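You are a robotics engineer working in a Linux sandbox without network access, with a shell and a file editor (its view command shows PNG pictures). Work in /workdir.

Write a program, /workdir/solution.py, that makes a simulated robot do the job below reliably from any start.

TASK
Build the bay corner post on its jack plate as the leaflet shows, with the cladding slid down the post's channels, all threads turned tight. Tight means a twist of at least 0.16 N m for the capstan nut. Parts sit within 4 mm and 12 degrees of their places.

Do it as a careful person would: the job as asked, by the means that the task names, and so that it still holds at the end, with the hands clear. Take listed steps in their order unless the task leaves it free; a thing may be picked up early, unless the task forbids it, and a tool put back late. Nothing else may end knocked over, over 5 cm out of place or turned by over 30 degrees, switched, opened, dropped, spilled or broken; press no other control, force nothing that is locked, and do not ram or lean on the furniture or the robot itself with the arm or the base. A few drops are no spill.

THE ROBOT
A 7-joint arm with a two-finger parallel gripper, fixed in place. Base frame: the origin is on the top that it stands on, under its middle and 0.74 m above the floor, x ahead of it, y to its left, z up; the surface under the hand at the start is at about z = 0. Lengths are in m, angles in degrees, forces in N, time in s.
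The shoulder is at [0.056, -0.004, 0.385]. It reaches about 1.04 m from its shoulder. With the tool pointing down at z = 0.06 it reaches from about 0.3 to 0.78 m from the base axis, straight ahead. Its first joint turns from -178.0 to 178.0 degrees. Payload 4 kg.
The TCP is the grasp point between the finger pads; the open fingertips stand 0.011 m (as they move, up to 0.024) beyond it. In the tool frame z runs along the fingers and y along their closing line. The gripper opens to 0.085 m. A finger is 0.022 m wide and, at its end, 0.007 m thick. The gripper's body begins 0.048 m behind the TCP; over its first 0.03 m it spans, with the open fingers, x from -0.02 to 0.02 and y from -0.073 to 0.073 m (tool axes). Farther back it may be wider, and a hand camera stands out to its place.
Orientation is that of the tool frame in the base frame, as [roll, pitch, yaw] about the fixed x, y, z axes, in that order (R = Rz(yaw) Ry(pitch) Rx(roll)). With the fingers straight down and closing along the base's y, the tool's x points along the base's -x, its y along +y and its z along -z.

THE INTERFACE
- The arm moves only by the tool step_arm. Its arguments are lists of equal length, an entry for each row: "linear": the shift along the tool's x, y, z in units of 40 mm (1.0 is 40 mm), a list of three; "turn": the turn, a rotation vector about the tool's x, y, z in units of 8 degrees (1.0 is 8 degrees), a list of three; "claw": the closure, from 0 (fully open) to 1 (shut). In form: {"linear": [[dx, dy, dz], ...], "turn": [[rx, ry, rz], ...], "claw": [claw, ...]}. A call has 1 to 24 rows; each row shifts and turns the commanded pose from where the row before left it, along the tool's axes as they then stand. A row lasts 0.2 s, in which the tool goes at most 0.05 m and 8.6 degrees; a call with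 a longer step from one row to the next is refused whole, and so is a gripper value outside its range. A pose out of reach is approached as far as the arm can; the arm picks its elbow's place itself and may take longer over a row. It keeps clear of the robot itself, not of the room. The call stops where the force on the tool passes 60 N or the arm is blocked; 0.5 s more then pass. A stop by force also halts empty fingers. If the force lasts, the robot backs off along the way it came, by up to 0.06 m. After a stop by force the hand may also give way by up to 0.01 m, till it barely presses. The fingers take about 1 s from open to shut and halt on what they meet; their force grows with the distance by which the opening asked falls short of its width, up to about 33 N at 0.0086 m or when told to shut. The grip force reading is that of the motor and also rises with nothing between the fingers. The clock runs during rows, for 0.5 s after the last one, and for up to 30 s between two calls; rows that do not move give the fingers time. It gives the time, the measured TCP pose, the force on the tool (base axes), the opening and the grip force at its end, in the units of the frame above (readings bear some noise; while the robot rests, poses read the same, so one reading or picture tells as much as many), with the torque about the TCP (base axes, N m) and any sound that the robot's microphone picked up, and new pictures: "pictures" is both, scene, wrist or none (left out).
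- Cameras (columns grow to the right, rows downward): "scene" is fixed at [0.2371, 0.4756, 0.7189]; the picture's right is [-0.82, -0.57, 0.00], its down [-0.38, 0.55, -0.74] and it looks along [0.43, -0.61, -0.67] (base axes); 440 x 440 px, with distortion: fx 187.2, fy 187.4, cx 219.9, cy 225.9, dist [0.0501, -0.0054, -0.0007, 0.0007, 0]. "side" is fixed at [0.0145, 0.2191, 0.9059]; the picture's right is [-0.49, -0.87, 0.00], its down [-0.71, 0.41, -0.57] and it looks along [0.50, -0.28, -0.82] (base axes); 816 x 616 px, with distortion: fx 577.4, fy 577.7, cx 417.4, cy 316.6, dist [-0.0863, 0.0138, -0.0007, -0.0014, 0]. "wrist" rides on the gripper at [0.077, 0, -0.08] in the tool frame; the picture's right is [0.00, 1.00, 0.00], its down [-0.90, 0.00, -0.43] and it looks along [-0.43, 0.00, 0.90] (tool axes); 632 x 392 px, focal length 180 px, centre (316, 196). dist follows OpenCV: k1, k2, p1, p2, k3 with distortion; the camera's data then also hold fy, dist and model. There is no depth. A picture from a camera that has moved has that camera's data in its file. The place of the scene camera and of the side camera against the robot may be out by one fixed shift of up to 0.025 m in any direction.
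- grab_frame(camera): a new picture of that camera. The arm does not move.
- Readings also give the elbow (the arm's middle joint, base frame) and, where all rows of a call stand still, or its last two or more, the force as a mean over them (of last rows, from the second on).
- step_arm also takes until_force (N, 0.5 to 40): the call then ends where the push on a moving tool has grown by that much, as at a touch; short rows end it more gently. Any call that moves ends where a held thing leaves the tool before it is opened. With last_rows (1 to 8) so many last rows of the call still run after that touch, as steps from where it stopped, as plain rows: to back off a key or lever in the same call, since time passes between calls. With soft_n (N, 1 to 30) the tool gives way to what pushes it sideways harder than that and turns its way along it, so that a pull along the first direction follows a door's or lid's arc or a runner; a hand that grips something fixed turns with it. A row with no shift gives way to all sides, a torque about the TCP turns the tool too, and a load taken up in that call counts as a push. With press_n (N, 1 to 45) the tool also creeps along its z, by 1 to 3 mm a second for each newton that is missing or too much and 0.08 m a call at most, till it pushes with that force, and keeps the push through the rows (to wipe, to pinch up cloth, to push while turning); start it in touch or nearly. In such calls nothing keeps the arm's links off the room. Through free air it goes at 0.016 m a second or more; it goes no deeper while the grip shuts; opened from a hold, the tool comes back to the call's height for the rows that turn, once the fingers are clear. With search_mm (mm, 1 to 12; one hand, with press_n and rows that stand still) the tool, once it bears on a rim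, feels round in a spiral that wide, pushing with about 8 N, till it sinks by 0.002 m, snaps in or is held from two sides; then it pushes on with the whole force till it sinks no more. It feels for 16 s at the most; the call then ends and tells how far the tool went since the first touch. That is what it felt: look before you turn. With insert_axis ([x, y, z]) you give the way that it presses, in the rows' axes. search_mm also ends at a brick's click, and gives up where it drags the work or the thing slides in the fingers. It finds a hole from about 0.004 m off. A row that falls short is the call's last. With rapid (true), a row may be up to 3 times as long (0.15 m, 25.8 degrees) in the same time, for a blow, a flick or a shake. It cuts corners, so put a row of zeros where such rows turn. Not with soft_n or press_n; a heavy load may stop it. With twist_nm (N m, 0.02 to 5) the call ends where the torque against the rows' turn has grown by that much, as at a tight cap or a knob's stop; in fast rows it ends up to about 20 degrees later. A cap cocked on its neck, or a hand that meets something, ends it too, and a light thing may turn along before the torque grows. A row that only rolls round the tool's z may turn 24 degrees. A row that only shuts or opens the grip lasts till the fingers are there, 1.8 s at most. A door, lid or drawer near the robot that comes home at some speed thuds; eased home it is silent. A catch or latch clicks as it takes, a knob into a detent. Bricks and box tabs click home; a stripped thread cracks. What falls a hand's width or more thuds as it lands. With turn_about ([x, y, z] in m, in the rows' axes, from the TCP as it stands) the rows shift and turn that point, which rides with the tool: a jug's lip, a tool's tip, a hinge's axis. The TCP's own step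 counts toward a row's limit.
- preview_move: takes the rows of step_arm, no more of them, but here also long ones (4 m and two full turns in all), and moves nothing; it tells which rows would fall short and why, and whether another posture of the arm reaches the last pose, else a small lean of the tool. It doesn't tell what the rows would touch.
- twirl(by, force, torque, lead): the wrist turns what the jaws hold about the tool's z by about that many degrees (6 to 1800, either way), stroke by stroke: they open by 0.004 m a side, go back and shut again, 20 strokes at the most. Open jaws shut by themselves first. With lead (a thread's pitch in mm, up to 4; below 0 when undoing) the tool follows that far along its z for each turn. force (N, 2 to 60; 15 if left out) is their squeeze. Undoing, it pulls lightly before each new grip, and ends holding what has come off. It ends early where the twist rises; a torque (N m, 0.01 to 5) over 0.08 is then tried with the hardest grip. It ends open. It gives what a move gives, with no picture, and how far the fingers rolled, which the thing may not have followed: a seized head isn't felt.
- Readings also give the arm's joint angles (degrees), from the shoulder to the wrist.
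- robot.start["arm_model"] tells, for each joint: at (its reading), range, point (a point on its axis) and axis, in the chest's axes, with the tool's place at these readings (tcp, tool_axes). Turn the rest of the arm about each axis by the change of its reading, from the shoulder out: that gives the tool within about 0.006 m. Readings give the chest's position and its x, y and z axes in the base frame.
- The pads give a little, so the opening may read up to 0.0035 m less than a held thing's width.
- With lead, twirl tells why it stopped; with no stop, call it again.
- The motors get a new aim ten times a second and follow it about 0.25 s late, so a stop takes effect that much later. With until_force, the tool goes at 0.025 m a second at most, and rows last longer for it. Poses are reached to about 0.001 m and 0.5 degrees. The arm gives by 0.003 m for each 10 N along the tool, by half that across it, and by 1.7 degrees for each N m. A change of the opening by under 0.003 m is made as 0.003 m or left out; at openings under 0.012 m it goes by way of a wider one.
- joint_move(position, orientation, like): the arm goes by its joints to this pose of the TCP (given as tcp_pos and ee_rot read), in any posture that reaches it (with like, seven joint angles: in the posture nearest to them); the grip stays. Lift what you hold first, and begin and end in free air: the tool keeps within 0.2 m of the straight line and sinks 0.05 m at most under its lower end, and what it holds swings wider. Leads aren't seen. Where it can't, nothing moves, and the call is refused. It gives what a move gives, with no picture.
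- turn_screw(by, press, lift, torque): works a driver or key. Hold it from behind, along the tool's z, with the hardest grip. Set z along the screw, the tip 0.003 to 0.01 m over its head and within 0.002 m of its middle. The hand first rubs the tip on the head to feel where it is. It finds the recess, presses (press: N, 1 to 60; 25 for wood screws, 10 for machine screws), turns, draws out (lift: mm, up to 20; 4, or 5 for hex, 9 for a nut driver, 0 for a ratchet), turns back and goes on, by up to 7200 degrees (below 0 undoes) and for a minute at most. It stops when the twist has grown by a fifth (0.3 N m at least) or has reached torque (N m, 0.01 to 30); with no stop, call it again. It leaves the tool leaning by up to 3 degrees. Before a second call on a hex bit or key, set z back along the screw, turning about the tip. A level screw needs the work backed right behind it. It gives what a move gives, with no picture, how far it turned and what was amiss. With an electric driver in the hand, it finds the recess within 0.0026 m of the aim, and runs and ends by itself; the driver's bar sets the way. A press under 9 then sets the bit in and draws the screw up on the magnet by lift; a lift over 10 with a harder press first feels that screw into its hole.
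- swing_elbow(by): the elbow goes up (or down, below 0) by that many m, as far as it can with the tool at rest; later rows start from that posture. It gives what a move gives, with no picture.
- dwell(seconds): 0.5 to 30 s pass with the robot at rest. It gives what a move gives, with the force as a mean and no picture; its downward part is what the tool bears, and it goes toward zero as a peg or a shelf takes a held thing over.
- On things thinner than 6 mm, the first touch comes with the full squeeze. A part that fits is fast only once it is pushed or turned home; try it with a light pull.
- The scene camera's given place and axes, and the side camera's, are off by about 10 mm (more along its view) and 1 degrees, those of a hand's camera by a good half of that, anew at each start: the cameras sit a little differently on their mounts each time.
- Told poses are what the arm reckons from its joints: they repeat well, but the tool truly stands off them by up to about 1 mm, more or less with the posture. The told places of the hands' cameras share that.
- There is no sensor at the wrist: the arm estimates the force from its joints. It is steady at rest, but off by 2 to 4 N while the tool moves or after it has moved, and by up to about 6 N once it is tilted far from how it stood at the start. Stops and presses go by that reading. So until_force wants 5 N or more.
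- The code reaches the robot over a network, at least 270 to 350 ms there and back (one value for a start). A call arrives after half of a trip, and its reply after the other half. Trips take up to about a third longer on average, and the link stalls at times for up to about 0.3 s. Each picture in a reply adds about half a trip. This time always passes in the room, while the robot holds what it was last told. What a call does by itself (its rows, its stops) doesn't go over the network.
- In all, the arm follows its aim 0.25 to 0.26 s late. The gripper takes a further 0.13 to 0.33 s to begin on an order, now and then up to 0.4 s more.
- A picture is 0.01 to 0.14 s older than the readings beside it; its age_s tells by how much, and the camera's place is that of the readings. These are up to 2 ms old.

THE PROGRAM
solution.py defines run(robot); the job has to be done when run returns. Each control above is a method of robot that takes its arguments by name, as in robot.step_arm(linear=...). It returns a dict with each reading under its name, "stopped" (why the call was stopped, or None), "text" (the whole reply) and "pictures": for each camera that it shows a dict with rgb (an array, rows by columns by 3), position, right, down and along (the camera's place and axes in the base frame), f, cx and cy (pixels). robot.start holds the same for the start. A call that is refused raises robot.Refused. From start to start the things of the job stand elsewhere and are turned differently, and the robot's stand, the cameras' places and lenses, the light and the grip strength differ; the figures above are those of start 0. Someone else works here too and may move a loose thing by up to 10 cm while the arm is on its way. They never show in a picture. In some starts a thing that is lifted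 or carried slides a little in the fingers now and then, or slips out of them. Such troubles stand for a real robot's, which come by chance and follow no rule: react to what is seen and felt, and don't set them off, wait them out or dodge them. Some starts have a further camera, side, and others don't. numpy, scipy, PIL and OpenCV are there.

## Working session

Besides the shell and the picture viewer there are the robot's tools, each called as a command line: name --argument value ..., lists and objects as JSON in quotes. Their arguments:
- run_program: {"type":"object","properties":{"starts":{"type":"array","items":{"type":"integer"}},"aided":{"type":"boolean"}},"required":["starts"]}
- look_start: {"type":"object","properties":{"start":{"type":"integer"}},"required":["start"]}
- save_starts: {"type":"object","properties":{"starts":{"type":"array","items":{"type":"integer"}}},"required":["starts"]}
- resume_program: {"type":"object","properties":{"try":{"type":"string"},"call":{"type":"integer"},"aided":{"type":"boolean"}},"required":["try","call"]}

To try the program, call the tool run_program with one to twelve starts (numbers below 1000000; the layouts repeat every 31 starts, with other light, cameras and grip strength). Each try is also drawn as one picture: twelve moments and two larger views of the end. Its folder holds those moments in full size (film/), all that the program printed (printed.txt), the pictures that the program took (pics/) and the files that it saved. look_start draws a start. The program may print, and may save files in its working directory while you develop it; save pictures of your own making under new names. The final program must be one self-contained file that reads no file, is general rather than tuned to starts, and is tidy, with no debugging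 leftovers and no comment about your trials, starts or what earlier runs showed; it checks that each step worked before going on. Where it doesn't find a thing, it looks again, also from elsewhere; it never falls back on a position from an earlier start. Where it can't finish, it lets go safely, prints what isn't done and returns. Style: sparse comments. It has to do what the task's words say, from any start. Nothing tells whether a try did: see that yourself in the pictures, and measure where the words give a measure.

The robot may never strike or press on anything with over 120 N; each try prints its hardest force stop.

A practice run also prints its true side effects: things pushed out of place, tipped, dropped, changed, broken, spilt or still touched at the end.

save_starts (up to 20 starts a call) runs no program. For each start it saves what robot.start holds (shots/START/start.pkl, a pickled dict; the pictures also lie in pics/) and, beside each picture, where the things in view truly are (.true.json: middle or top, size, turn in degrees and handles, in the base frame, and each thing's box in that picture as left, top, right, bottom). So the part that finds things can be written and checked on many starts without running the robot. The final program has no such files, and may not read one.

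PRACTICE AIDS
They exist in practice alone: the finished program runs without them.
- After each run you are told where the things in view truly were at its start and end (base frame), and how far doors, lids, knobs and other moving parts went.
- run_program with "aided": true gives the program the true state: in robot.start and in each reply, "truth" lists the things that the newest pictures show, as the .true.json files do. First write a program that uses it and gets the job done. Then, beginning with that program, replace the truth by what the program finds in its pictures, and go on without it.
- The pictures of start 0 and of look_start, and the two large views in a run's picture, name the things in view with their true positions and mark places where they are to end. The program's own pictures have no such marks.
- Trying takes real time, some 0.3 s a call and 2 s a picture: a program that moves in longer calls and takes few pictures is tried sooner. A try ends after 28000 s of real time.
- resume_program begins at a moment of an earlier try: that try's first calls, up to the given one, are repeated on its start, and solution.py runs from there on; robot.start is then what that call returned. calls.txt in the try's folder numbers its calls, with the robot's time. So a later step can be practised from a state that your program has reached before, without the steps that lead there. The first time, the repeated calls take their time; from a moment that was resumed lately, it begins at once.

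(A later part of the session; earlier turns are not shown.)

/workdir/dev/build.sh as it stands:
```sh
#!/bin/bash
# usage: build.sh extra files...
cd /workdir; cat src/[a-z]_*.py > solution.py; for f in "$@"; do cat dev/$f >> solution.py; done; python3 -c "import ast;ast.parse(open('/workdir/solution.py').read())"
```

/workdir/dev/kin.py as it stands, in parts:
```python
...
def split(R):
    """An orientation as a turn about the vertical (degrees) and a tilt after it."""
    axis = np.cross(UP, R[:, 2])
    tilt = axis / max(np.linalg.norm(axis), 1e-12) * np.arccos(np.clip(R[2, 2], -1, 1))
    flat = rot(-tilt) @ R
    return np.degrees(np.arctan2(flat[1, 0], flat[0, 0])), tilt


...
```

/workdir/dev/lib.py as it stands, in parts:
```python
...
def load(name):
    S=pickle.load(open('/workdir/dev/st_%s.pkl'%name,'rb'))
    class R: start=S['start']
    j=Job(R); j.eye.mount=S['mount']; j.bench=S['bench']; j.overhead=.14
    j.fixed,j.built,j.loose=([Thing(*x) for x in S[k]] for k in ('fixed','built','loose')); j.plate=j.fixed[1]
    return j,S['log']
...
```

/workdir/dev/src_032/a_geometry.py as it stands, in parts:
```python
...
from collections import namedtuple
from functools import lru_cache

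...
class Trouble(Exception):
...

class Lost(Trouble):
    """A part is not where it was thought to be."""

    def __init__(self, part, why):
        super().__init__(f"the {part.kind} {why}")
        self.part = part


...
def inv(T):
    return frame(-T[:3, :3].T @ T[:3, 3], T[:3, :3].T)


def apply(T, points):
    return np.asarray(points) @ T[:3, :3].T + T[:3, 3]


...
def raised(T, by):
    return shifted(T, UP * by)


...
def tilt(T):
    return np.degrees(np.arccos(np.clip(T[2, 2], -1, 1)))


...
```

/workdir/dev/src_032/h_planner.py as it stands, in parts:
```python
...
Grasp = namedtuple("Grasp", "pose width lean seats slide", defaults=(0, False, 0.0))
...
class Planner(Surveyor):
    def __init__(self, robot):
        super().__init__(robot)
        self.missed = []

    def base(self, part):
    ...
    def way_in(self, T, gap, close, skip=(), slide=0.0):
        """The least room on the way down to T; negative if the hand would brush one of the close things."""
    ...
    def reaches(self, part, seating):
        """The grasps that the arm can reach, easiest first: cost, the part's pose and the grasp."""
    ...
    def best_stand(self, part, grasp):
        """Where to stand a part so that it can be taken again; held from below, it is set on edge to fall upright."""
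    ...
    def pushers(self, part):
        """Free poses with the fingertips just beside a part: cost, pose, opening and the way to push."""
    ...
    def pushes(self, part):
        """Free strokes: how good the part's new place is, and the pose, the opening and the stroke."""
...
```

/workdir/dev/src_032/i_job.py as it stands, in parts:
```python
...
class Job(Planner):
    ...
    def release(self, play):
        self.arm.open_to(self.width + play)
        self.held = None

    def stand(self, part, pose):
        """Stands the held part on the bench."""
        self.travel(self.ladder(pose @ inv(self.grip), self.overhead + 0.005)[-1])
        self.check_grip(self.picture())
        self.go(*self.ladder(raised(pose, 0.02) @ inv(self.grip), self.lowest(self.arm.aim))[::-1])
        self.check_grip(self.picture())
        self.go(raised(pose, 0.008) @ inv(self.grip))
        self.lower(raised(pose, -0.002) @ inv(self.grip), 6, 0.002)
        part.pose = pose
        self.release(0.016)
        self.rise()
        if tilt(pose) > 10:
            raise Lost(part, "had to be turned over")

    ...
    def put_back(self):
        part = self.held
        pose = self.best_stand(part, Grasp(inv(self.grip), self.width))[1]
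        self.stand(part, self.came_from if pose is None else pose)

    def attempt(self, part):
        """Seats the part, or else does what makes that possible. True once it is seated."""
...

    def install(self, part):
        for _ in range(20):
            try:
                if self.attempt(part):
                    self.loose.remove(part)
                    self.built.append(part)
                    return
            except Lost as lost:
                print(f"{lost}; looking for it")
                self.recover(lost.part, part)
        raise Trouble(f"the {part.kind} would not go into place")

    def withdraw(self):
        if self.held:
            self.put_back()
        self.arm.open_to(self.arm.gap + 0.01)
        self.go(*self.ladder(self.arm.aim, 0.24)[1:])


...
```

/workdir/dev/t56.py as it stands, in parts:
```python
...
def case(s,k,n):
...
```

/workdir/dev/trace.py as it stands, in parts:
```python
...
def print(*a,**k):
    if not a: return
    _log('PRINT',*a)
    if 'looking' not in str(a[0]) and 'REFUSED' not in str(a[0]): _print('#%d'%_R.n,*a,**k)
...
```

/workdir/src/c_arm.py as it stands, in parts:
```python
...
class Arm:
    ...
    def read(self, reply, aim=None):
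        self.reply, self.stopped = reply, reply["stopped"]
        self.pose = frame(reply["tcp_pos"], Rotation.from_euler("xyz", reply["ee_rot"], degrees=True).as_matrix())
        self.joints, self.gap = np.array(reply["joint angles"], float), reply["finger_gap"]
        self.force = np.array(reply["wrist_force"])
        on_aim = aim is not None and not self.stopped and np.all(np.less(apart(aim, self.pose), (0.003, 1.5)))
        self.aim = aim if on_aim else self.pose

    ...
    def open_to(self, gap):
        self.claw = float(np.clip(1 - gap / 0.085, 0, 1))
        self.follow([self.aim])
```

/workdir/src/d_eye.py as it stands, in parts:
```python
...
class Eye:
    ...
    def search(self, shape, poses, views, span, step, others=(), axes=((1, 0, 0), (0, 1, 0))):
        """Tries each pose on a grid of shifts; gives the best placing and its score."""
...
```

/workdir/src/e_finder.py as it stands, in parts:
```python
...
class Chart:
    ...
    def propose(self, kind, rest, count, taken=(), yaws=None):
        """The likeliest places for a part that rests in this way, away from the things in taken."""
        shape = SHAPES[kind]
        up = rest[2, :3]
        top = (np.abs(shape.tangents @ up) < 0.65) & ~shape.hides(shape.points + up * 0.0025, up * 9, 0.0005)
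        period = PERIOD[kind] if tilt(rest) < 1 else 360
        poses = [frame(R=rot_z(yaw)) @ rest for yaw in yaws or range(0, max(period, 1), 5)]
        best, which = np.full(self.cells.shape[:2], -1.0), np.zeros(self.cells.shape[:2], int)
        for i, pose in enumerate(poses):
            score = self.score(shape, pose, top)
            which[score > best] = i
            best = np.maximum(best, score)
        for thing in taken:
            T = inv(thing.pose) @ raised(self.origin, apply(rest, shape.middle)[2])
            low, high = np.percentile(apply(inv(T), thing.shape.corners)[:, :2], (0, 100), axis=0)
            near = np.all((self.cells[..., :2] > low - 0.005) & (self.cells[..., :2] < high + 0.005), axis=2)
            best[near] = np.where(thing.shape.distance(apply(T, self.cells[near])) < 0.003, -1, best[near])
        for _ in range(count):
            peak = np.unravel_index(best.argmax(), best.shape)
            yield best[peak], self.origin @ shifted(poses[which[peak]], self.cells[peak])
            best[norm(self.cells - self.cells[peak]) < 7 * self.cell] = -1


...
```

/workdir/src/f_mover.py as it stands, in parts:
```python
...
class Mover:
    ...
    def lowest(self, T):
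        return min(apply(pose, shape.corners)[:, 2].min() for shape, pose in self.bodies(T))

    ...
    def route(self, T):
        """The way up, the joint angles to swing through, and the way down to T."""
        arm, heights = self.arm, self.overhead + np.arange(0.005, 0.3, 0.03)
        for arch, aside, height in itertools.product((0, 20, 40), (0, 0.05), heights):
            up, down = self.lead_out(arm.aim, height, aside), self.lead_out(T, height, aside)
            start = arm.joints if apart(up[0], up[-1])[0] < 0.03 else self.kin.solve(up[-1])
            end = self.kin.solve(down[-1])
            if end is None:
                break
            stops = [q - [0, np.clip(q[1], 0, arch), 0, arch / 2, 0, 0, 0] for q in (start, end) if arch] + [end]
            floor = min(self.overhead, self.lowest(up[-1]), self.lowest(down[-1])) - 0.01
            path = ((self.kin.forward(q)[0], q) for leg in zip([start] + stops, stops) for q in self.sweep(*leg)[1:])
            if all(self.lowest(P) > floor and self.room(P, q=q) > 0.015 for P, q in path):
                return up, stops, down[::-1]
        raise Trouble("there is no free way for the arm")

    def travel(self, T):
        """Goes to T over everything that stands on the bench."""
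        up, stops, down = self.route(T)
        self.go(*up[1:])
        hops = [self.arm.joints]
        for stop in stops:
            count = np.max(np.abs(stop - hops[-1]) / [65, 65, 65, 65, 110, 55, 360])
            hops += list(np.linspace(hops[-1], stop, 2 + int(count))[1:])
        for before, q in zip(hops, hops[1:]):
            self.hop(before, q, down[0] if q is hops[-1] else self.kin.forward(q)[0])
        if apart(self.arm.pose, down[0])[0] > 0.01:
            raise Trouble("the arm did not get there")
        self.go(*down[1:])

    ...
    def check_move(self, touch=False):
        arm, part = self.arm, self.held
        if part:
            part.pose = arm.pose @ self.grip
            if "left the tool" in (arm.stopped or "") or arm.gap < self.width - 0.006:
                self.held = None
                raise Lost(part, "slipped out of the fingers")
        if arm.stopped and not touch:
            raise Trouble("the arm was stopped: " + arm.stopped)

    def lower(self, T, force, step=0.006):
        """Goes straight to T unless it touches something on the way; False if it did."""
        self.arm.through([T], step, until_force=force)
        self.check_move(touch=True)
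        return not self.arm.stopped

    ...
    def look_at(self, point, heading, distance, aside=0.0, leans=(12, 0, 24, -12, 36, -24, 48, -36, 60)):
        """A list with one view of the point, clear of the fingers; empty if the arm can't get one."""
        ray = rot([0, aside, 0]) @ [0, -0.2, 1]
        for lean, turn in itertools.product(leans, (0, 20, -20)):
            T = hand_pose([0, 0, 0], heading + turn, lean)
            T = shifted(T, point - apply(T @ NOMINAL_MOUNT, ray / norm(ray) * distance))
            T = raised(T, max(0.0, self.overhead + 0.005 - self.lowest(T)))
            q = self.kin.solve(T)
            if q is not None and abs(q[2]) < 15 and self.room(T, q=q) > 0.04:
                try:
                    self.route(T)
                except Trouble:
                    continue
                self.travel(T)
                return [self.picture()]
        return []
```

run_program --starts '[255,256,257,258,259,260,261,262,263,264,265,266]' --aided true

```text
start 255: the program ran to its end; ended at 820 s after 303 calls; force stops 0; side effects: none; picture: runs/034_start255/film.png
truly, at the start (base frame, m): thrust washer middle [0.55, -0.129, 0.004], turned 33.0 degrees; post foot middle [0.65, 0.199, 0.015], turned 24.0 degrees; corner post middle [0.756, 0.381, 0.055], turned -98.0 degrees; frame adaptor middle [0.437, 0.046, 0.055], turned -43.0 degrees; frame adaptor middle [0.397, -0.174, 0.055], turned 16.0 degrees; corner cover middle [0.466, 0.257, 0.055], turned -39.0 degrees; post head middle [0.489, -0.054, 0.02], turned -152.0 degrees; capstan nut middle [0.748, 0.089, 0.009], turned -141.0 degrees; leaflet middle [0.793, -0.096, 0.133], turned -134.0 degrees; jack plate middle [0.537, 0.099, 0.03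], turned -135.0 degrees
truly, at the end (base frame, m): thrust washer middle [0.538, 0.099, 0.036], turned 23.0 degrees; post foot middle [0.538, 0.099, 0.055], turned 45.0 degrees; corner post middle [0.538, 0.1, 0.101], turned -45.0 degrees; frame adaptor middle [0.515, 0.077, 0.101], turned -135.0 degrees; frame adaptor middle [0.56, 0.077, 0.101], turned -45.0 degrees; corner cover middle [0.538, 0.107, 0.101], turned 135.0 degrees; post head middle [0.539, 0.1, 0.158], turned -135.0 degrees; capstan nut middle [0.537, 0.099, 0.023], turned -142.0 degrees; jack plate middle [0.537, 0.099, 0.03], turned -136.0 degrees; leaflet middle [0.793, -0.096, 0.133], turned -134.0 degrees
#301 The post is built.

start 256: the program ran to its end; ended at 749 s after 252 calls; force stops 0; side effects: none; picture: runs/034_start256/film.png
truly, at the start (base frame, m): thrust washer middle [0.363, -0.115, 0.004], turned -14.0 degrees; post foot middle [0.483, 0.017, 0.015], turned 94.0 degrees; corner post middle [0.577, 0.306, 0.055], turned -75.0 degrees; frame adaptor middle [0.569, -0.058, 0.055], turned -101.0 degrees; frame adaptor middle [0.394, -0.04, 0.055], turned 170.0 degrees; corner cover middle [0.69, 0.467, 0.055], turned 143.0 degrees; post head middle [0.232, -0.196, 0.02], turned 145.0 degrees; capstan nut middle [0.396, 0.193, 0.009], turned -136.0 degrees; leaflet middle [0.757, -0.087, 0.133], turned -137.0 degrees; jack plate middle [0.537, 0.17, 0.03], turned -135.0 degrees
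truly, at the end (base frame, m): thrust washer middle [0.538, 0.17, 0.036], turned 98.0 degrees; post foot middle [0.538, 0.169, 0.055], turned 135.0 degrees; corner post middle [0.538, 0.169, 0.101], turned -45.0 degrees; frame adaptor middle [0.561, 0.146, 0.101], turned -45.0 degrees; frame adaptor middle [0.515, 0.146, 0.101], turned -135.0 degrees; corner cover middle [0.538, 0.176, 0.101], turned 45.0 degrees; post head middle [0.538, 0.169, 0.158], turned -135.0 degrees; capstan nut middle [0.537, 0.17, 0.023], turned -136.0 degrees; jack plate middle [0.537, 0.17, 0.03], turned -136.0 degrees; leaflet middle [0.757, -0.087, 0.133], turned -137.0 degrees
#250 The post is built.

start 257: the program ran to its end; ended at 639 s after 244 calls; force stops 0; side effects: none; picture: runs/034_start257/film.png
truly, at the start (base frame, m): thrust washer middle [0.541, -0.094, 0.004], turned -64.0 degrees; post foot middle [0.684, 0.075, 0.015], turned -56.0 degrees; corner post middle [0.887, 0.284, 0.055], turned -144.0 degrees; frame adaptor middle [0.378, 0.085, 0.055], turned 152.0 degrees; frame adaptor middle [0.51, 0.069, 0.055], turned -51.0 degrees; corner cover middle [0.644, 0.388, 0.055], turned -30.0 degrees; post head middle [0.368, -0.141, 0.02], turned 157.0 degrees; capstan nut middle [0.391, -0.017, 0.009], turned -145.0 degrees; leaflet middle [0.861, -0.048, 0.133], turned -135.0 degrees
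truly, at the end (base frame, m): thrust washer middle [0.609, 0.17, 0.036], turned -34.0 degrees; post foot middle [0.609, 0.17, 0.055], turned -45.0 degrees; corner post middle [0.609, 0.17, 0.101], turned -135.0 degrees; frame adaptor middle [0.632, 0.147, 0.101], turned -45.0 degrees; frame adaptor middle [0.587, 0.147, 0.101], turned -135.0 degrees; corner cover middle [0.609, 0.178, 0.101], turned 45.0 degrees; post head middle [0.61, 0.17, 0.158], turned -135.0 degrees; capstan nut middle [0.608, 0.17, 0.023], turned -120.0 degrees; jack plate middle [0.608, 0.17, 0.03], turned -136.0 degrees; leaflet middle [0.861, -0.048, 0.133], turned -135.0 degrees
#242 The post is built.

start 258: the program ran to its end; ended at 752 s after 270 calls; force stops 0; side effects: none; picture: runs/034_start258/film.png
truly, at the start (base frame, m): thrust washer middle [0.622, -0.061, 0.004], turned -125.0 degrees; post foot middle [0.505, 0.163, 0.015], turned -141.0 degrees; corner post middle [0.307, 0.342, 0.055], turned -12.0 degrees; frame adaptor middle [0.648, 0.023, 0.055], turned -24.0 degrees; frame adaptor middle [0.533, 0.03, 0.055], turned -110.0 degrees; corner cover middle [0.336, 0.106, 0.055], turned -37.0 degrees; post head middle [0.746, -0.224, 0.02], turned -20.0 degrees; capstan nut middle [0.483, -0.073, 0.009], turned 62.0 degrees
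truly, at the end (base frame, m): thrust washer middle [0.431, 0.007, 0.036], turned -157.0 degrees; post foot middle [0.431, 0.008, 0.055], turned -134.0 degrees; corner post middle [0.431, 0.008, 0.101], turned -44.0 degrees; frame adaptor middle [0.454, -0.013, 0.101], turned -45.0 degrees; frame adaptor middle [0.453, 0.032, 0.101], turned 46.0 degrees; corner cover middle [0.424, 0.009, 0.101], turned 136.0 degrees; post head middle [0.432, 0.008, 0.158], turned -44.0 degrees; capstan nut middle [0.431, 0.007, 0.023], turned 120.0 degrees; jack plate middle [0.431, 0.007, 0.03], turned -46.0 degrees; leaflet middle [0.707, 0.214, 0.133], turned -43.0 degrees
#268 The post is built.

start 259: the program ran to its end; ended at 700 s after 253 calls; force stops 0; side effects: none; picture: runs/034_start259/film.png
truly, at the start (base frame, m): thrust washer middle [0.431, -0.069, 0.004], turned 155.0 degrees; post foot middle [0.693, 0.271, 0.015], turned -52.0 degrees; corner post middle [0.849, 0.242, 0.055], turned 20.0 degrees; frame adaptor middle [0.635, 0.016, 0.055], turned 31.0 degrees; frame adaptor middle [0.726, 0.053, 0.055], turned 112.0 degrees; corner cover middle [0.72, 0.149, 0.055], turned -130.0 degrees; post head middle [0.339, -0.007, 0.02], turned 5.0 degrees; capstan nut middle [0.446, 0.106, 0.009], turned -128.0 degrees; jack plate middle [0.573, 0.134, 0.03], turned -135.0 degrees
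truly, at the end (base frame, m): thrust washer middle [0.574, 0.135, 0.036], turned -176.0 degrees; post foot middle [0.573, 0.135, 0.055], turned -45.0 degrees; corner post middle [0.572, 0.135, 0.101], turned 45.0 degrees; frame adaptor middle [0.549, 0.113, 0.101], turned -135.0 degrees; frame adaptor middle [0.595, 0.113, 0.101], turned -45.0 degrees; corner cover middle [0.572, 0.143, 0.101], turned 45.0 degrees; post head middle [0.572, 0.136, 0.158], turned 44.0 degrees; capstan nut middle [0.573, 0.134, 0.023], turned -125.0 degrees; jack plate middle [0.573, 0.134, 0.03], turned -136.0 degrees; leaflet middle [0.779, -0.112, 0.133], turned -130.0 degrees
#251 The post is built.

start 260: the program ran to its end; ended at 945 s after 347 calls; force stops 0; side effects: none; picture: runs/034_start260/film.png
truly, at the start (base frame, m): thrust washer middle [0.7, 0.008, 0.004], turned 127.0 degrees; post foot middle [0.393, 0.348, 0.015], turned 48.0 degrees; corner post middle [0.057, 0.32, 0.055], turned -45.0 degrees; frame adaptor middle [0.517, 0.154, 0.055], turned -121.0 degrees; frame adaptor middle [0.708, 0.461, 0.055], turned -176.0 degrees; corner cover middle [0.16, 0.188, 0.055], turned -46.0 degrees; post head middle [0.719, 0.265, 0.02], turned -161.0 degrees; capstan nut middle [0.505, 0.265, 0.009], turned -175.0 degrees; jack plate middle [0.4, 0.21, 0.03], turned 0.0 degrees
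truly, at the end (base frame, m): thrust washer middle [0.4, 0.21, 0.036], turned 157.0 degrees; post foot middle [0.4, 0.21, 0.055], turned 0.0 degrees; corner post middle [0.401, 0.21, 0.101], turned 180.0 degrees; frame adaptor middle [0.432, 0.209, 0.101], turned -1.0 degrees; frame adaptor middle [0.401, 0.243, 0.101], turned 90.0 degrees; corner cover middle [0.395, 0.205, 0.101], turned 180.0 degrees; post head middle [0.401, 0.211, 0.158], turned 180.0 degrees; capstan nut middle [0.4, 0.21, 0.023], turned -175.0 degrees; jack plate middle [0.4, 0.21, 0.03], turned -1.0 degrees; leaflet middle [0.367, 0.54, 0.133], turned 3.0 degrees
#345 The post is built.

start 261: the program ran to its end; ended at 692 s after 258 calls; force stops 0; side effects: none; picture: runs/034_start261/film.png
truly, at the start (base frame, m): thrust washer middle [0.661, -0.146, 0.004], turned 104.0 degrees; post foot middle [0.232, 0.272, 0.015], turned -56.0 degrees; corner post middle [0.047, 0.34, 0.055], turned -174.0 degrees; frame adaptor middle [0.325, 0.062, 0.055], turned -21.0 degrees; frame adaptor middle [0.465, 0.136, 0.055], turned -37.0 degrees; corner cover middle [0.375, 0.311, 0.055], turned -149.0 degrees; post head middle [0.489, -0.12, 0.02], turned -166.0 degrees; capstan nut middle [0.515, 0.077, 0.009], turned 66.0 degrees
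truly, at the end (base frame, m): thrust washer middle [0.291, 0.149, 0.036], turned 157.0 degrees; post foot middle [0.29, 0.148, 0.055], turned -135.0 degrees; corner post middle [0.291, 0.148, 0.101], turned 136.0 degrees; frame adaptor middle [0.314, 0.125, 0.101], turned -45.0 degrees; frame adaptor middle [0.314, 0.171, 0.101], turned 46.0 degrees; corner cover middle [0.283, 0.148, 0.101], turned 136.0 degrees; post head middle [0.291, 0.148, 0.158], turned -135.0 degrees; capstan nut middle [0.29, 0.148, 0.023], turned 99.0 degrees; jack plate middle [0.29, 0.148, 0.03], turned -46.0 degrees; leaflet middle [0.515, 0.416, 0.133], turned -47.0 degrees
#256 The post is built.

start 262: the program ran to its end; ended at 874 s after 298 calls; force stops 0; side effects: none; picture: runs/034_start262/film.png
truly, at the start (base frame, m): thrust washer middle [0.661, -0.308, 0.004], turned -151.0 degrees; post foot middle [0.397, -0.125, 0.015], turned 91.0 degrees; corner post middle [0.521, -0.086, 0.055], turned 175.0 degrees; frame adaptor middle [0.79, -0.338, 0.055], turned 142.0 degrees; frame adaptor middle [0.699, -0.237, 0.055], turned -35.0 degrees; corner cover middle [0.676, -0.129, 0.055], turned -129.0 degrees; post head middle [0.49, -0.415, 0.02], turned -133.0 degrees; capstan nut middle [0.454, -0.27, 0.009], turned 138.0 degrees; leaflet middle [0.726, 0.111, 0.133], turned -38.0 degrees; jack plate middle [0.573, -0.205, 0.03], turned -45.0 degrees
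truly, at the end (base frame, m): thrust washer middle [0.574, -0.205, 0.036], turned -89.0 degrees; post foot middle [0.573, -0.205, 0.055], turned 135.0 degrees; corner post middle [0.574, -0.205, 0.101], turned 136.0 degrees; frame adaptor middle [0.596, -0.227, 0.101], turned -45.0 degrees; frame adaptor middle [0.596, -0.181, 0.101], turned 46.0 degrees; corner cover middle [0.566, -0.205, 0.101], turned 135.0 degrees; post head middle [0.574, -0.205, 0.158], turned -134.0 degrees; capstan nut middle [0.573, -0.205, 0.023], turned 86.0 degrees; jack plate middle [0.573, -0.205, 0.03], turned -45.0 degrees; leaflet middle [0.726, 0.111, 0.133], turned -38.0 degrees
#296 The post is built.

start 263: the program ran to its end; ended at 1502 s after 521 calls; force stops 0; side effects: none; picture: runs/034_start263/film.png
truly, at the start (base frame, m): thrust washer middle [0.393, -0.029, 0.004], turned 112.0 degrees; post foot middle [0.467, 0.092, 0.015], turned 29.0 degrees; corner post middle [0.305, 0.541, 0.055], turned 30.0 degrees; frame adaptor middle [0.324, 0.066, 0.055], turned 53.0 degrees; frame adaptor middle [0.531, -0.125, 0.055], turned -133.0 degrees; corner cover middle [0.337, 0.422, 0.055], turned -167.0 degrees; post head middle [0.317, -0.207, 0.02], turned -3.0 degrees; capstan nut middle [0.215, -0.038, 0.009], turned -176.0 degrees; jack plate middle [0.31, 0.2, 0.03], turned -90.0 degrees; leaflet middle [0.659, 0.184, 0.133], turned -90.0 degrees
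truly, at the end (base frame, m): thrust washer middle [0.309, 0.2, 0.036], turned 142.0 degrees; post foot middle [0.309, 0.2, 0.055], turned 0.0 degrees; corner post middle [0.309, 0.2, 0.101], turned 0.0 degrees; frame adaptor middle [0.309, 0.168, 0.101], turned -90.0 degrees; frame adaptor middle [0.341, 0.199, 0.101], turned 0.0 degrees; corner cover middle [0.303, 0.204, 0.101], turned 90.0 degrees; post head middle [0.309, 0.2, 0.158], turned 90.0 degrees; capstan nut middle [0.31, 0.2, 0.023], turned 119.0 degrees; jack plate middle [0.31, 0.2, 0.03], turned -91.0 degrees; leaflet middle [0.659, 0.184, 0.133], turned -90.0 degrees
#519 The post is built.

start 264: the program ran to its end; ended at 784 s after 269 calls; force stops 0; side effects: none; picture: runs/034_start264/film.png
truly, at the start (base frame, m): thrust washer middle [0.567, 0.149, 0.004], turned 171.0 degrees; post foot middle [0.495, 0.291, 0.015], turned 60.0 degrees; corner post middle [0.728, 0.107, 0.055], turned 176.0 degrees; frame adaptor middle [0.501, -0.122, 0.055], turned -92.0 degrees; frame adaptor middle [0.44, -0.247, 0.055], turned 20.0 degrees; corner cover middle [0.689, 0.002, 0.055], turned 97.0 degrees; post head middle [0.328, -0.021, 0.02], turned -173.0 degrees; capstan nut middle [0.616, 0.108, 0.009], turned 50.0 degrees; leaflet middle [0.717, -0.209, 0.133], turned -136.0 degrees
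truly, at the end (base frame, m): thrust washer middle [0.503, 0.063, 0.036], turned 141.0 degrees; post foot middle [0.502, 0.064, 0.055], turned 44.0 degrees; corner post middle [0.502, 0.064, 0.101], turned 133.0 degrees; frame adaptor middle [0.478, 0.042, 0.101], turned -137.0 degrees; frame adaptor middle [0.524, 0.041, 0.101], turned -46.0 degrees; corner cover middle [0.502, 0.071, 0.101], turned 44.0 degrees; post head middle [0.502, 0.064, 0.158], turned -137.0 degrees; capstan nut middle [0.502, 0.064, 0.023], turned -99.0 degrees; jack plate middle [0.502, 0.064, 0.03], turned -136.0 degrees; leaflet middle [0.717, -0.209, 0.133], turned -136.0 degrees
#267 The post is built.

start 265: the program ran to its end; ended at 762 s after 276 calls; force stops 0; side effects: none; picture: runs/034_start265/film.png
truly, at the start (base frame, m): thrust washer middle [0.41, 0.08, 0.004], turned 89.0 degrees; post foot middle [0.877, 0.296, 0.015], turned -105.0 degrees; corner post middle [0.777, 0.1, 0.055], turned -78.0 degrees; frame adaptor middle [0.547, -0.121, 0.055], turned -45.0 degrees; frame adaptor middle [0.579, 0.046, 0.055], turned 73.0 degrees; corner cover middle [0.698, 0.033, 0.055], turned 140.0 degrees; post head middle [0.273, -0.172, 0.02], turned 10.0 degrees; capstan nut middle [0.469, 0.041, 0.009], turned -29.0 degrees; jack plate middle [0.608, 0.17, 0.03], turned -135.0 degrees; leaflet middle [0.86, -0.074, 0.133], turned -138.0 degrees
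truly, at the end (base frame, m): thrust washer middle [0.608, 0.17, 0.036], turned 83.0 degrees; post foot middle [0.609, 0.17, 0.055], turned -135.0 degrees; corner post middle [0.609, 0.169, 0.101], turned -46.0 degrees; frame adaptor middle [0.632, 0.147, 0.101], turned -46.0 degrees; frame adaptor middle [0.586, 0.147, 0.101], turned -136.0 degrees; corner cover middle [0.61, 0.177, 0.101], turned 44.0 degrees; post head middle [0.61, 0.17, 0.158], turned 44.0 degrees; capstan nut middle [0.608, 0.17, 0.023], turned 31.0 degrees; jack plate middle [0.608, 0.17, 0.03], turned -136.0 degrees; leaflet middle [0.86, -0.074, 0.133], turned -138.0 degrees
#274 The post is built.

start 266: the program ran to its end; ended at 873 s after 304 calls; force stops 0; side effects: none; picture: runs/034_start266/film.png
truly, at the start (base frame, m): thrust washer middle [0.51, 0.168, 0.004], turned 87.0 degrees; post foot middle [0.368, 0.377, 0.015], turned -136.0 degrees; corner post middle [0.261, 0.656, 0.055], turned -48.0 degrees; frame adaptor middle [0.399, 0.215, 0.055], turned 20.0 degrees; frame adaptor middle [0.451, -0.133, 0.055], turned -26.0 degrees; corner cover middle [0.227, 0.513, 0.055], turned -44.0 degrees; post head middle [0.328, -0.166, 0.02], turned 18.0 degrees; capstan nut middle [0.179, 0.064, 0.009], turned 61.0 degrees; jack plate middle [0.31, 0.2, 0.03], turned -90.0 degrees; leaflet middle [0.666, 0.169, 0.133], turned -88.0 degrees
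truly, at the end (base frame, m): thrust washer middle [0.31, 0.201, 0.036], turned 112.0 degrees; post foot middle [0.31, 0.2, 0.055], turned -179.0 degrees; corner post middle [0.309, 0.201, 0.101], turned -89.0 degrees; frame adaptor middle [0.309, 0.17, 0.101], turned -90.0 degrees; frame adaptor middle [0.341, 0.202, 0.101], turned 0.0 degrees; corner cover middle [0.304, 0.206, 0.101], turned 91.0 degrees; post head middle [0.309, 0.201, 0.158], turned 90.0 degrees; capstan nut middle [0.31, 0.2, 0.023], turned 89.0 degrees; jack plate middle [0.31, 0.2, 0.03], turned -91.0 degrees; leaflet middle [0.666, 0.169, 0.133], turned -88.0 degrees
#302 The post is built.
```

```bash
cd /workdir/runs; for d in 034_*; do echo "== $d: $(grep -E 'PRINT' $d/dbg.txt | grep -v built | sed -e 's/PRINT the //; s/; looking for it//; s/ out of the fingers//; s/PRINT REFUSED.*/REFUSED/' | tr '\n' ',')"; done; grep -E "cover" 034_start255/dbg.txt | grep -v "grip\|fit \|candid"| cut -c1-170; grep -E "PRINT|refind|plan_shift|insert|look_back" 034_start263/dbg.txt | cut -c1-150
```

```text
== 034_start255: cover slipped,
== 034_start256: cover has moved,
== 034_start257: 
== 034_start258: 
== 034_start259: 
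== 034_start260: foot slipped,post slipped,adaptor slipped,
== 034_start261: REFUSED,
== 034_start262: nut slipped,adaptor slipped,
== 034_start263: washer slipped,adaptor slipped,adaptor slipped,adaptor slipped,adaptor slipped,head slipped,head slipped,
== 034_start264: adaptor has moved,
== 034_start265: washer has moved,
== 034_start266: nut has moved,
#136 plan_seating cover lean 0 w 64 play 16 goal 180
#146 pick cover t 467 z 100.8 F [-1.4, 0.5, -2.9] gap 64.5 stop 
#147 insert RAISED Lost('the cover slipped out of the fingers')
PRINT the cover slipped out of the fingers; looking for it
#174 inspect cover 0.53 [-239.47 -212.44   37.36] tilt [56.67  8.47] yaw 98.75 ERR [0.1 0.7 0.1] tilt 90/90
#174 refind cover [-130.67 -196.18   37.36] tilt [-56.67  -8.47] yaw 98.50
#174 plan_seating cover none
#174 plan_shifting cover lean 19 w 10 play 16 goal [ -67.41 -224.19    0.  ] tilt [0. 0.] yaw -4.99
#191 pick cover t 606 z 69.8 F [-3.0, 2.7, 2.7] gap 10.1 stop 
#204 stand cover
#204 plan_seating cover lean 0 w 64 play 16 goal 180
#213 pick cover t 645 z 101.1 F [-1.1, -0.4, -2.1] gap 64.9 stop 
#221 insert cover True [-2.2   0.41 45.22] tilt [-0.12 -0.08] yaw -179.61
#224 look_back cover [-1.54  1.04 45.78] tilt [-0.13 -0.12] yaw -179.27 ERR [ 0.2  0.4 -0.2] tilt 0/180
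#28 plan_shifting nut lean 20 w 44 play 16 goal [-222.92 -156.5    -1.5 ] tilt [0. 0.] yaw -29.79
#79 insert nut True [ 0.09  0.15 29.67] tilt [0.21 0.52] yaw -60.18
#87 look_back nut [ 1.28  0.55 14.14] tilt [-0.    0.24] yaw -60.03 ERR [ 0.2 -1.9 -0. ] tilt 0/0
#99 insert RAISED Lost('the washer slipped out of the fingers')
PRINT the washer slipped out of the fingers; looking for it
#118 refind washer [232.66  81.85  -0.68] tilt [0. 0.] yaw 90.20
#142 insert washer True [ 0.26 -1.41 30.46] tilt [-0.16  0.07] yaw 119.69
#146 look_back washer [ 0.31 -1.94 29.13] tilt [ 0.13 -0.24] yaw 119.88 ERR [-1.3 -0.9 -2.9] tilt 0/0
#162 insert foot True [-0.16 -0.27 39.19] tilt [-0.07 -0.47] yaw -0.06
#166 look_back foot [-0.16 -0.98 39.05] tilt [0.09 0.85] yaw 0.14 ERR [-1.1 -0.5 -1. ] tilt 1/0
#192 insert post True [-0.65 -0.3  46.16] tilt [0.01 0.17] yaw -0.28
#195 look_back post [ 0.16 -0.45 46.1 ] tilt [-0.18  0.13] yaw -0.19 ERR [ 0.3 -0.6  0.1] tilt 0/0
#218 insert cover True [ 0.25 -1.38 45.47] tilt [0.02 0.02] yaw 179.98
#221 look_back cover [ 0.64 -1.46 45.66] tilt [-0.19 -0.01] yaw 179.76 ERR [-0.1  0.2 -0.4] tilt 0/0
#232 insert RAISED Lost('the adaptor slipped out of the fingers')
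PRINT the adaptor slipped out of the fingers; looking for it
#251 refind adaptor [158.66  -5.35  -0.06] tilt [-0.04  0.05] yaw 142.37
#273 insert adaptor True [ 0.25 -0.54 45.87] tilt [ 0.   -0.18] yaw -0.14
#276 look_back adaptor [-0.46 -0.68 45.36] tilt [ 0.41 -0.16] yaw -0.05 ERR [-0.4 -0.3 -0.9] tilt 0/0
#288 insert RAISED Lost('the adaptor slipped out of the fingers')
PRINT the adaptor slipped out of the fingers; looking for it
#315 refind adaptor [264.77 244.66  42.77] tilt [57.29  0.91] yaw 22.05
#315 plan_shifting adaptor lean 39 w 54 play 16 goal [273.04  52.63   0.  ] tilt [0. 0.] yaw 150.21
PRINT the adaptor slipped out of the fingers; looking for it
#352 refind adaptor [273.29 192.64  42.26] tilt [10.32 56.36] yaw 176.49
#352 plan_shifting adaptor lean 59 w 54 play 16 goal [276.74  74.07   0.  ] tilt [0. 0.] yaw -169.79
PRINT the adaptor slipped out of the fingers; looking for it
#383 refind adaptor [272.87 295.16  42.31] tilt [  3.62 -57.18] yaw -165.28
#383 plan_shifting adaptor lean 49 w 54 play 16 goal [276.74  74.07   0.  ] tilt [0. 0.] yaw -169.79
#427 insert adaptor True [ 0.76 -0.96 45.68] tilt [-0.03  0.07] yaw 89.99
#430 look_back adaptor [ 0.79 -0.71 45.59] tilt [-0.   -0.09] yaw 90.33 ERR [-0.4 -0.3 -0.4] tilt 0/180
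#444 insert RAISED Lost('the head slipped out of the fingers')
PRINT the head slipped out of the fingers; looking for it
#464 refind head [252.42  77.77   7.68] tilt [-16.39  27.56] yaw 120.76
#476 insert RAISED Lost('the head slipped out of the fingers')
PRINT the head slipped out of the fingers; looking for it
#495 refind head [242.62  65.98   7.37] tilt [-27.49 -16.43] yaw -149.10
#516 insert head True [  0.73  -0.93 138.62] tilt [ 0.11 -0.04] yaw -90.23
#519 look_back head [ -0.25  -1.45 137.79] tilt [-0.03  0.6 ] yaw -90.09 ERR [-0.6 -0.3 -0.4] tilt 1/0
PRINT The post is built.
```

```bash
cd /workdir/dev; cp -r ../src src_034; export OMP_NUM_THREADS=1; (timeout 560 python3 t56.py 0 5 > a.txt 2>&1 &) ; timeout 560 python3 t56.py 1 5 > b.txt 2>&1; sleep 10; cat a.txt b.txt | cut -c1-200; python3 - <<'E'
import pickle,glob,re,collections
c=collections.Counter()
for f in glob.glob('/workdir/runs/03[2-4]*/log.pkl'):
    for k,kw,o in pickle.load(open(f,'rb')):
        if isinstance(o,dict):
            for l in o.get('text','').split('\n'):
                if re.search('sound|heard|crack|thud|click',l): c[k,re.sub(r'[\d.]+','N',l)[:100]]+=1
for k,v in c.most_common(): print(v,k)
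E
```

```text
ok (6, 2, 50) pushes 2 picks 2 bad 0
ok (23, 2, 50) pushes 2 picks 5 bad 0
(23, 6, 52) adaptor: cannot be gripped at [0.69 0.72] r 0.96 bench [0.55 0.16] ax 88 up [-0. -1.  0.] {} picks 0
ok (24, 2, 50) pushes 3 picks 2 bad 0
(6, 4, 51) cover: cannot be gripped at [0.91 0.39] r 0.94 bench [-0.37  0.16] ax -79 up [0.7 0.7 0. ] {} picks 0
(11, 3, 52) post: cannot be gripped at [0.95 0.2 ] r 0.92 bench [-0.32  0.22] ax 56 up [-0.7 -0.7  0. ] {} picks 0
(13, 3, 52) post: e way for the arm at [0.04 0.29] r 0.29 bench [-0.28 -0.08] ax 71 up [-1.  0.  0.] {'stand': 24} picks 1
(14, 5, 52) adaptor: cannot be gripped at [ 0.87 -0.39] r 0.90 bench [0.34 0.08] ax 81 up [-0. -1.  0.] {} picks 0
(16, 6, 51) adaptor: cannot be gripped at [ 0.53 -0.41] r 0.62 bench [0.31 0.35] ax -64 up [-1.  0.  0.] {'leaflet': 3} picks 0
(28, 6, 51) adaptor: cannot be gripped at [0.76 0.53] r 0.88 bench [0.36 0.22] ax 48 up [ 1. -0.  0.] {} picks 0
failed 6 of 248
6 ('step_arm', 'heard: thud')
2 ('joint_move', 'heard: thud')
2 ('step_arm', 'heard: thud, thud')
```

```bash
cd /workdir; ps aux | grep t56 | grep -v grep | wc -l; diff -r src dev/src_034 && echo same; cat dev/a.txt dev/b.txt | cut -c1-170; tail -3 solution.py | cut -c1-100
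```

```text
0
same
ok (6, 2, 50) pushes 2 picks 2 bad 0
ok (23, 2, 50) pushes 2 picks 5 bad 0
(23, 6, 52) adaptor: cannot be gripped at [0.69 0.72] r 0.96 bench [0.55 0.16] ax 88 up [-0. -1.  0.] {} picks 0
ok (24, 2, 50) pushes 3 picks 2 bad 0
ok (29, 2, 50) pushes 3 picks 3 bad 0
failed 5 of 248
(6, 4, 51) cover: cannot be gripped at [0.91 0.39] r 0.94 bench [-0.37  0.16] ax -79 up [0.7 0.7 0. ] {} picks 0
(11, 3, 52) post: cannot be gripped at [0.95 0.2 ] r 0.92 bench [-0.32  0.22] ax 56 up [-0.7 -0.7  0. ] {} picks 0
(13, 3, 52) post: e way for the arm at [0.04 0.29] r 0.29 bench [-0.28 -0.08] ax 71 up [-1.  0.  0.] {'stand': 24} picks 1
(14, 5, 52) adaptor: cannot be gripped at [ 0.87 -0.39] r 0.90 bench [0.34 0.08] ax 81 up [-0. -1.  0.] {} picks 0
(16, 6, 51) adaptor: cannot be gripped at [ 0.53 -0.41] r 0.62 bench [0.31 0.35] ax -64 up [-1.  0.  0.] {'leaflet': 3} picks 0
(28, 6, 51) adaptor: cannot be gripped at [0.76 0.53] r 0.88 bench [0.36 0.22] ax 48 up [ 1. -0.  0.] {} picks 0
failed 6 of 248
        import traceback; _log(traceback.format_exc()); raise
    finally: _R.save()
_wrap(Job,'plan_pushing',lambda s,r,p:'%s %s'%(p.kind,r and 'lean %.0f gap %.0f stroke %s from %s to
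```

```bash
cd /workdir; export OMP_NUM_THREADS=1; python3 - <<'E'
def sub(f,a,b):
    s=open(f).read(); assert s.count(a)==1,(f,a,s.count(a)); open(f,'w').write(s.replace(a,b))
sub('src/a_geometry.py','''class Lost(Trouble):''','''class Blocked(Trouble):
    """A move could not be made; another grasp or way may do."""


class Lost(Trouble):''')
sub('src/f_mover.py','raise Trouble("there is no free way for the arm")','raise Blocked("there is no free way for the arm")')
sub('src/f_mover.py','raise Trouble("the arm did not get there")','raise Blocked("the arm did not get there")')
sub('src/f_mover.py','raise Trouble("the arm was stopped: " + arm.stopped)','raise Blocked("the arm was stopped: " + arm.stopped)')
sub('src/f_mover.py','''                except Trouble:
                    continue''','''                except Blocked:
                    continue''')
sub('src/e_finder.py','''            low, high = np.percentile(apply(inv(T), thing.shape.corners)[:, :2], (0, 100), axis=0)
            near = np.all((self.cells[..., :2] > low - 0.005) & (self.cells[..., :2] < high + 0.005), axis=2)
''','''            box, xy = apply(inv(T), thing.shape.corners)[:, :2], self.cells[..., :2]
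            near = np.all((xy > box.min(0) - 0.005) & (xy < box.max(0) + 0.005), axis=2)
''')
f='src/i_job.py'
sub(f,'''        part = self.held
        pose = self.best_stand(part, Grasp(inv(self.grip), self.width))[1]
        self.stand(part, self.came_from if pose is None else pose)
''','''        """Stands the held part on a free spot or where it came from; failing both, sets it down where it is."""
        part = self.held
        for pose in (self.best_stand(part, Grasp(inv(self.grip), self.width))[1], self.came_from):
            if self.held and pose is not None:
                with suppress(Blocked):
                    return self.stand(part, pose)
        self.lower(raised(self.arm.aim, -self.lowest(self.arm.aim)), 6)
        self.release(0.01)
        raise Lost(part, "had to be set down")
''')
sub(f,'''    def install(self, part):
        for _ in range(20):
            try:
                if self.attempt(part):
''','''    def attempt_or_back_off(self, part):
        try:
            return self.attempt(part)
        except Blocked as blocked:
            self.blocks += 1
            if self.blocks > 4:
                raise
            stuck = self.held or part
            if self.held:
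                self.missed.append(self.came_from @ inv(self.grip))
                self.put_back()
            raise Lost(stuck, f"was not moved, as {blocked}") from blocked

    def install(self, part):
        for _ in range(20):
            try:
                if self.attempt_or_back_off(part):
''')
sub(f,'''        if self.held:
            self.put_back()
        self.arm.open_to(self.arm.gap + 0.01)
''','''        if self.held:
            with suppress(Lost):
                self.put_back()
        self.arm.open_to(self.arm.gap + 0.01)
''')
sub('src/h_planner.py','        self.missed = []\n','        self.missed, self.blocks = [], 0\n')
sub('src/a_geometry.py','from functools import','from contextlib import suppress\nfrom functools import')
E
cd dev; cat > t72.py <<'E'
from t56 import *
for c in ((13,3,52),(16,6,51),(28,6,51),(14,5,52)):
    j,p=case(*c)
    try: j.install(p); print(c,'ok',j.picks,j.blocks)
    except Trouble as e: print(c,e,j.picks,j.blocks); j.withdraw(); print('held',j.held)
E
python3 t72.py; awk 'length>120' ../src/*
```

```text
the post had to be turned over; looking for it
(13, 3, 52) ok 3 1
(16, 6, 51) the adaptor cannot be gripped 0 0
held None
(28, 6, 51) the adaptor cannot be gripped 0 0
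held None
(14, 5, 52) the adaptor cannot be gripped 0 0
held None
```

```bash
cd /workdir; sed -i 's/"had to be turned over"/"was not set down upright"/' src/i_job.py; cd dev; export OMP_NUM_THREADS=1; cat > t73.py <<'E'
from t56 import *
for c in ((16,6,51),(28,6,51),(14,5,52),(6,4,51),(11,3,52),(23,6,52)):
    j,p=case(*c); Rr=j.reaches(p,False)
    print(c,p.kind,'reaches',len(Rr),'pushers',len(list(j.pushers(p))),'pushes',len(list(j.pushes(p))))
    for cost,pose,g in Rr[:5]: print('   ',round(cost,1),g.lean,g.width,round(180-tilt(pose@g.pose)),'way',round(j.way_in(pose@g.pose,g.width+.008,[p],slide=g.slide),3),'stand',j.best_stand(p,g)[0])
E
python3 t73.py
```

```text
(16, 6, 51) adaptor reaches 18 pushers 15 pushes 0
    5.2 59.0 0.054 20 way -0.054 stand 1.2233681828359555
    5.7 59.0 0.054 20 way -0.054 stand 0.5344471384052056
    6.2 70.0 0.054 20 way -0.066 stand 1.2288011769248723
    6.6 70.0 0.054 20 way -0.066 stand 0.5382094379437498
    13.2 39.0 0.054 40 way -0.052 stand 0.9839622799988957
(28, 6, 51) adaptor reaches 0 pushers 4 pushes 0
(14, 5, 52) adaptor reaches 0 pushers 0 pushes 0
(6, 4, 51) cover reaches 0 pushers 0 pushes 0
(11, 3, 52) post reaches 0 pushers 1 pushes 0
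(23, 6, 52) adaptor reaches 0 pushers 0 pushes 0
```

```bash
cd /workdir; dev/build.sh; cp -r src dev/src_035; wc -l solution.py; grep -n "truth\|open(\|pickle\|_log" solution.py; python3 -m pyflakes solution.py 2>/dev/null | head; tail -22 solution.py
```

```text
1821 solution.py

    def withdraw(self):
        if self.held:
            with suppress(Lost):
                self.put_back()
        self.arm.open_to(self.arm.gap + 0.01)
        self.go(*self.ladder(self.arm.aim, 0.24)[1:])


def run(robot):
    job, parts = Job(robot), [Thing(kind) for kind in ORDER]
    try:
        job.survey(parts)
        for part in parts:
            job.install(part)
        print("The post is built.")
    except (Trouble, robot.Refused) as trouble:
        print(f"Stopped: {trouble}. Not fitted:", ", ".join(p.kind for p in parts if p not in job.built))
    try:
        job.withdraw()
    except (Trouble, robot.Refused) as trouble:
        print(f"Could not withdraw: {trouble}")
```

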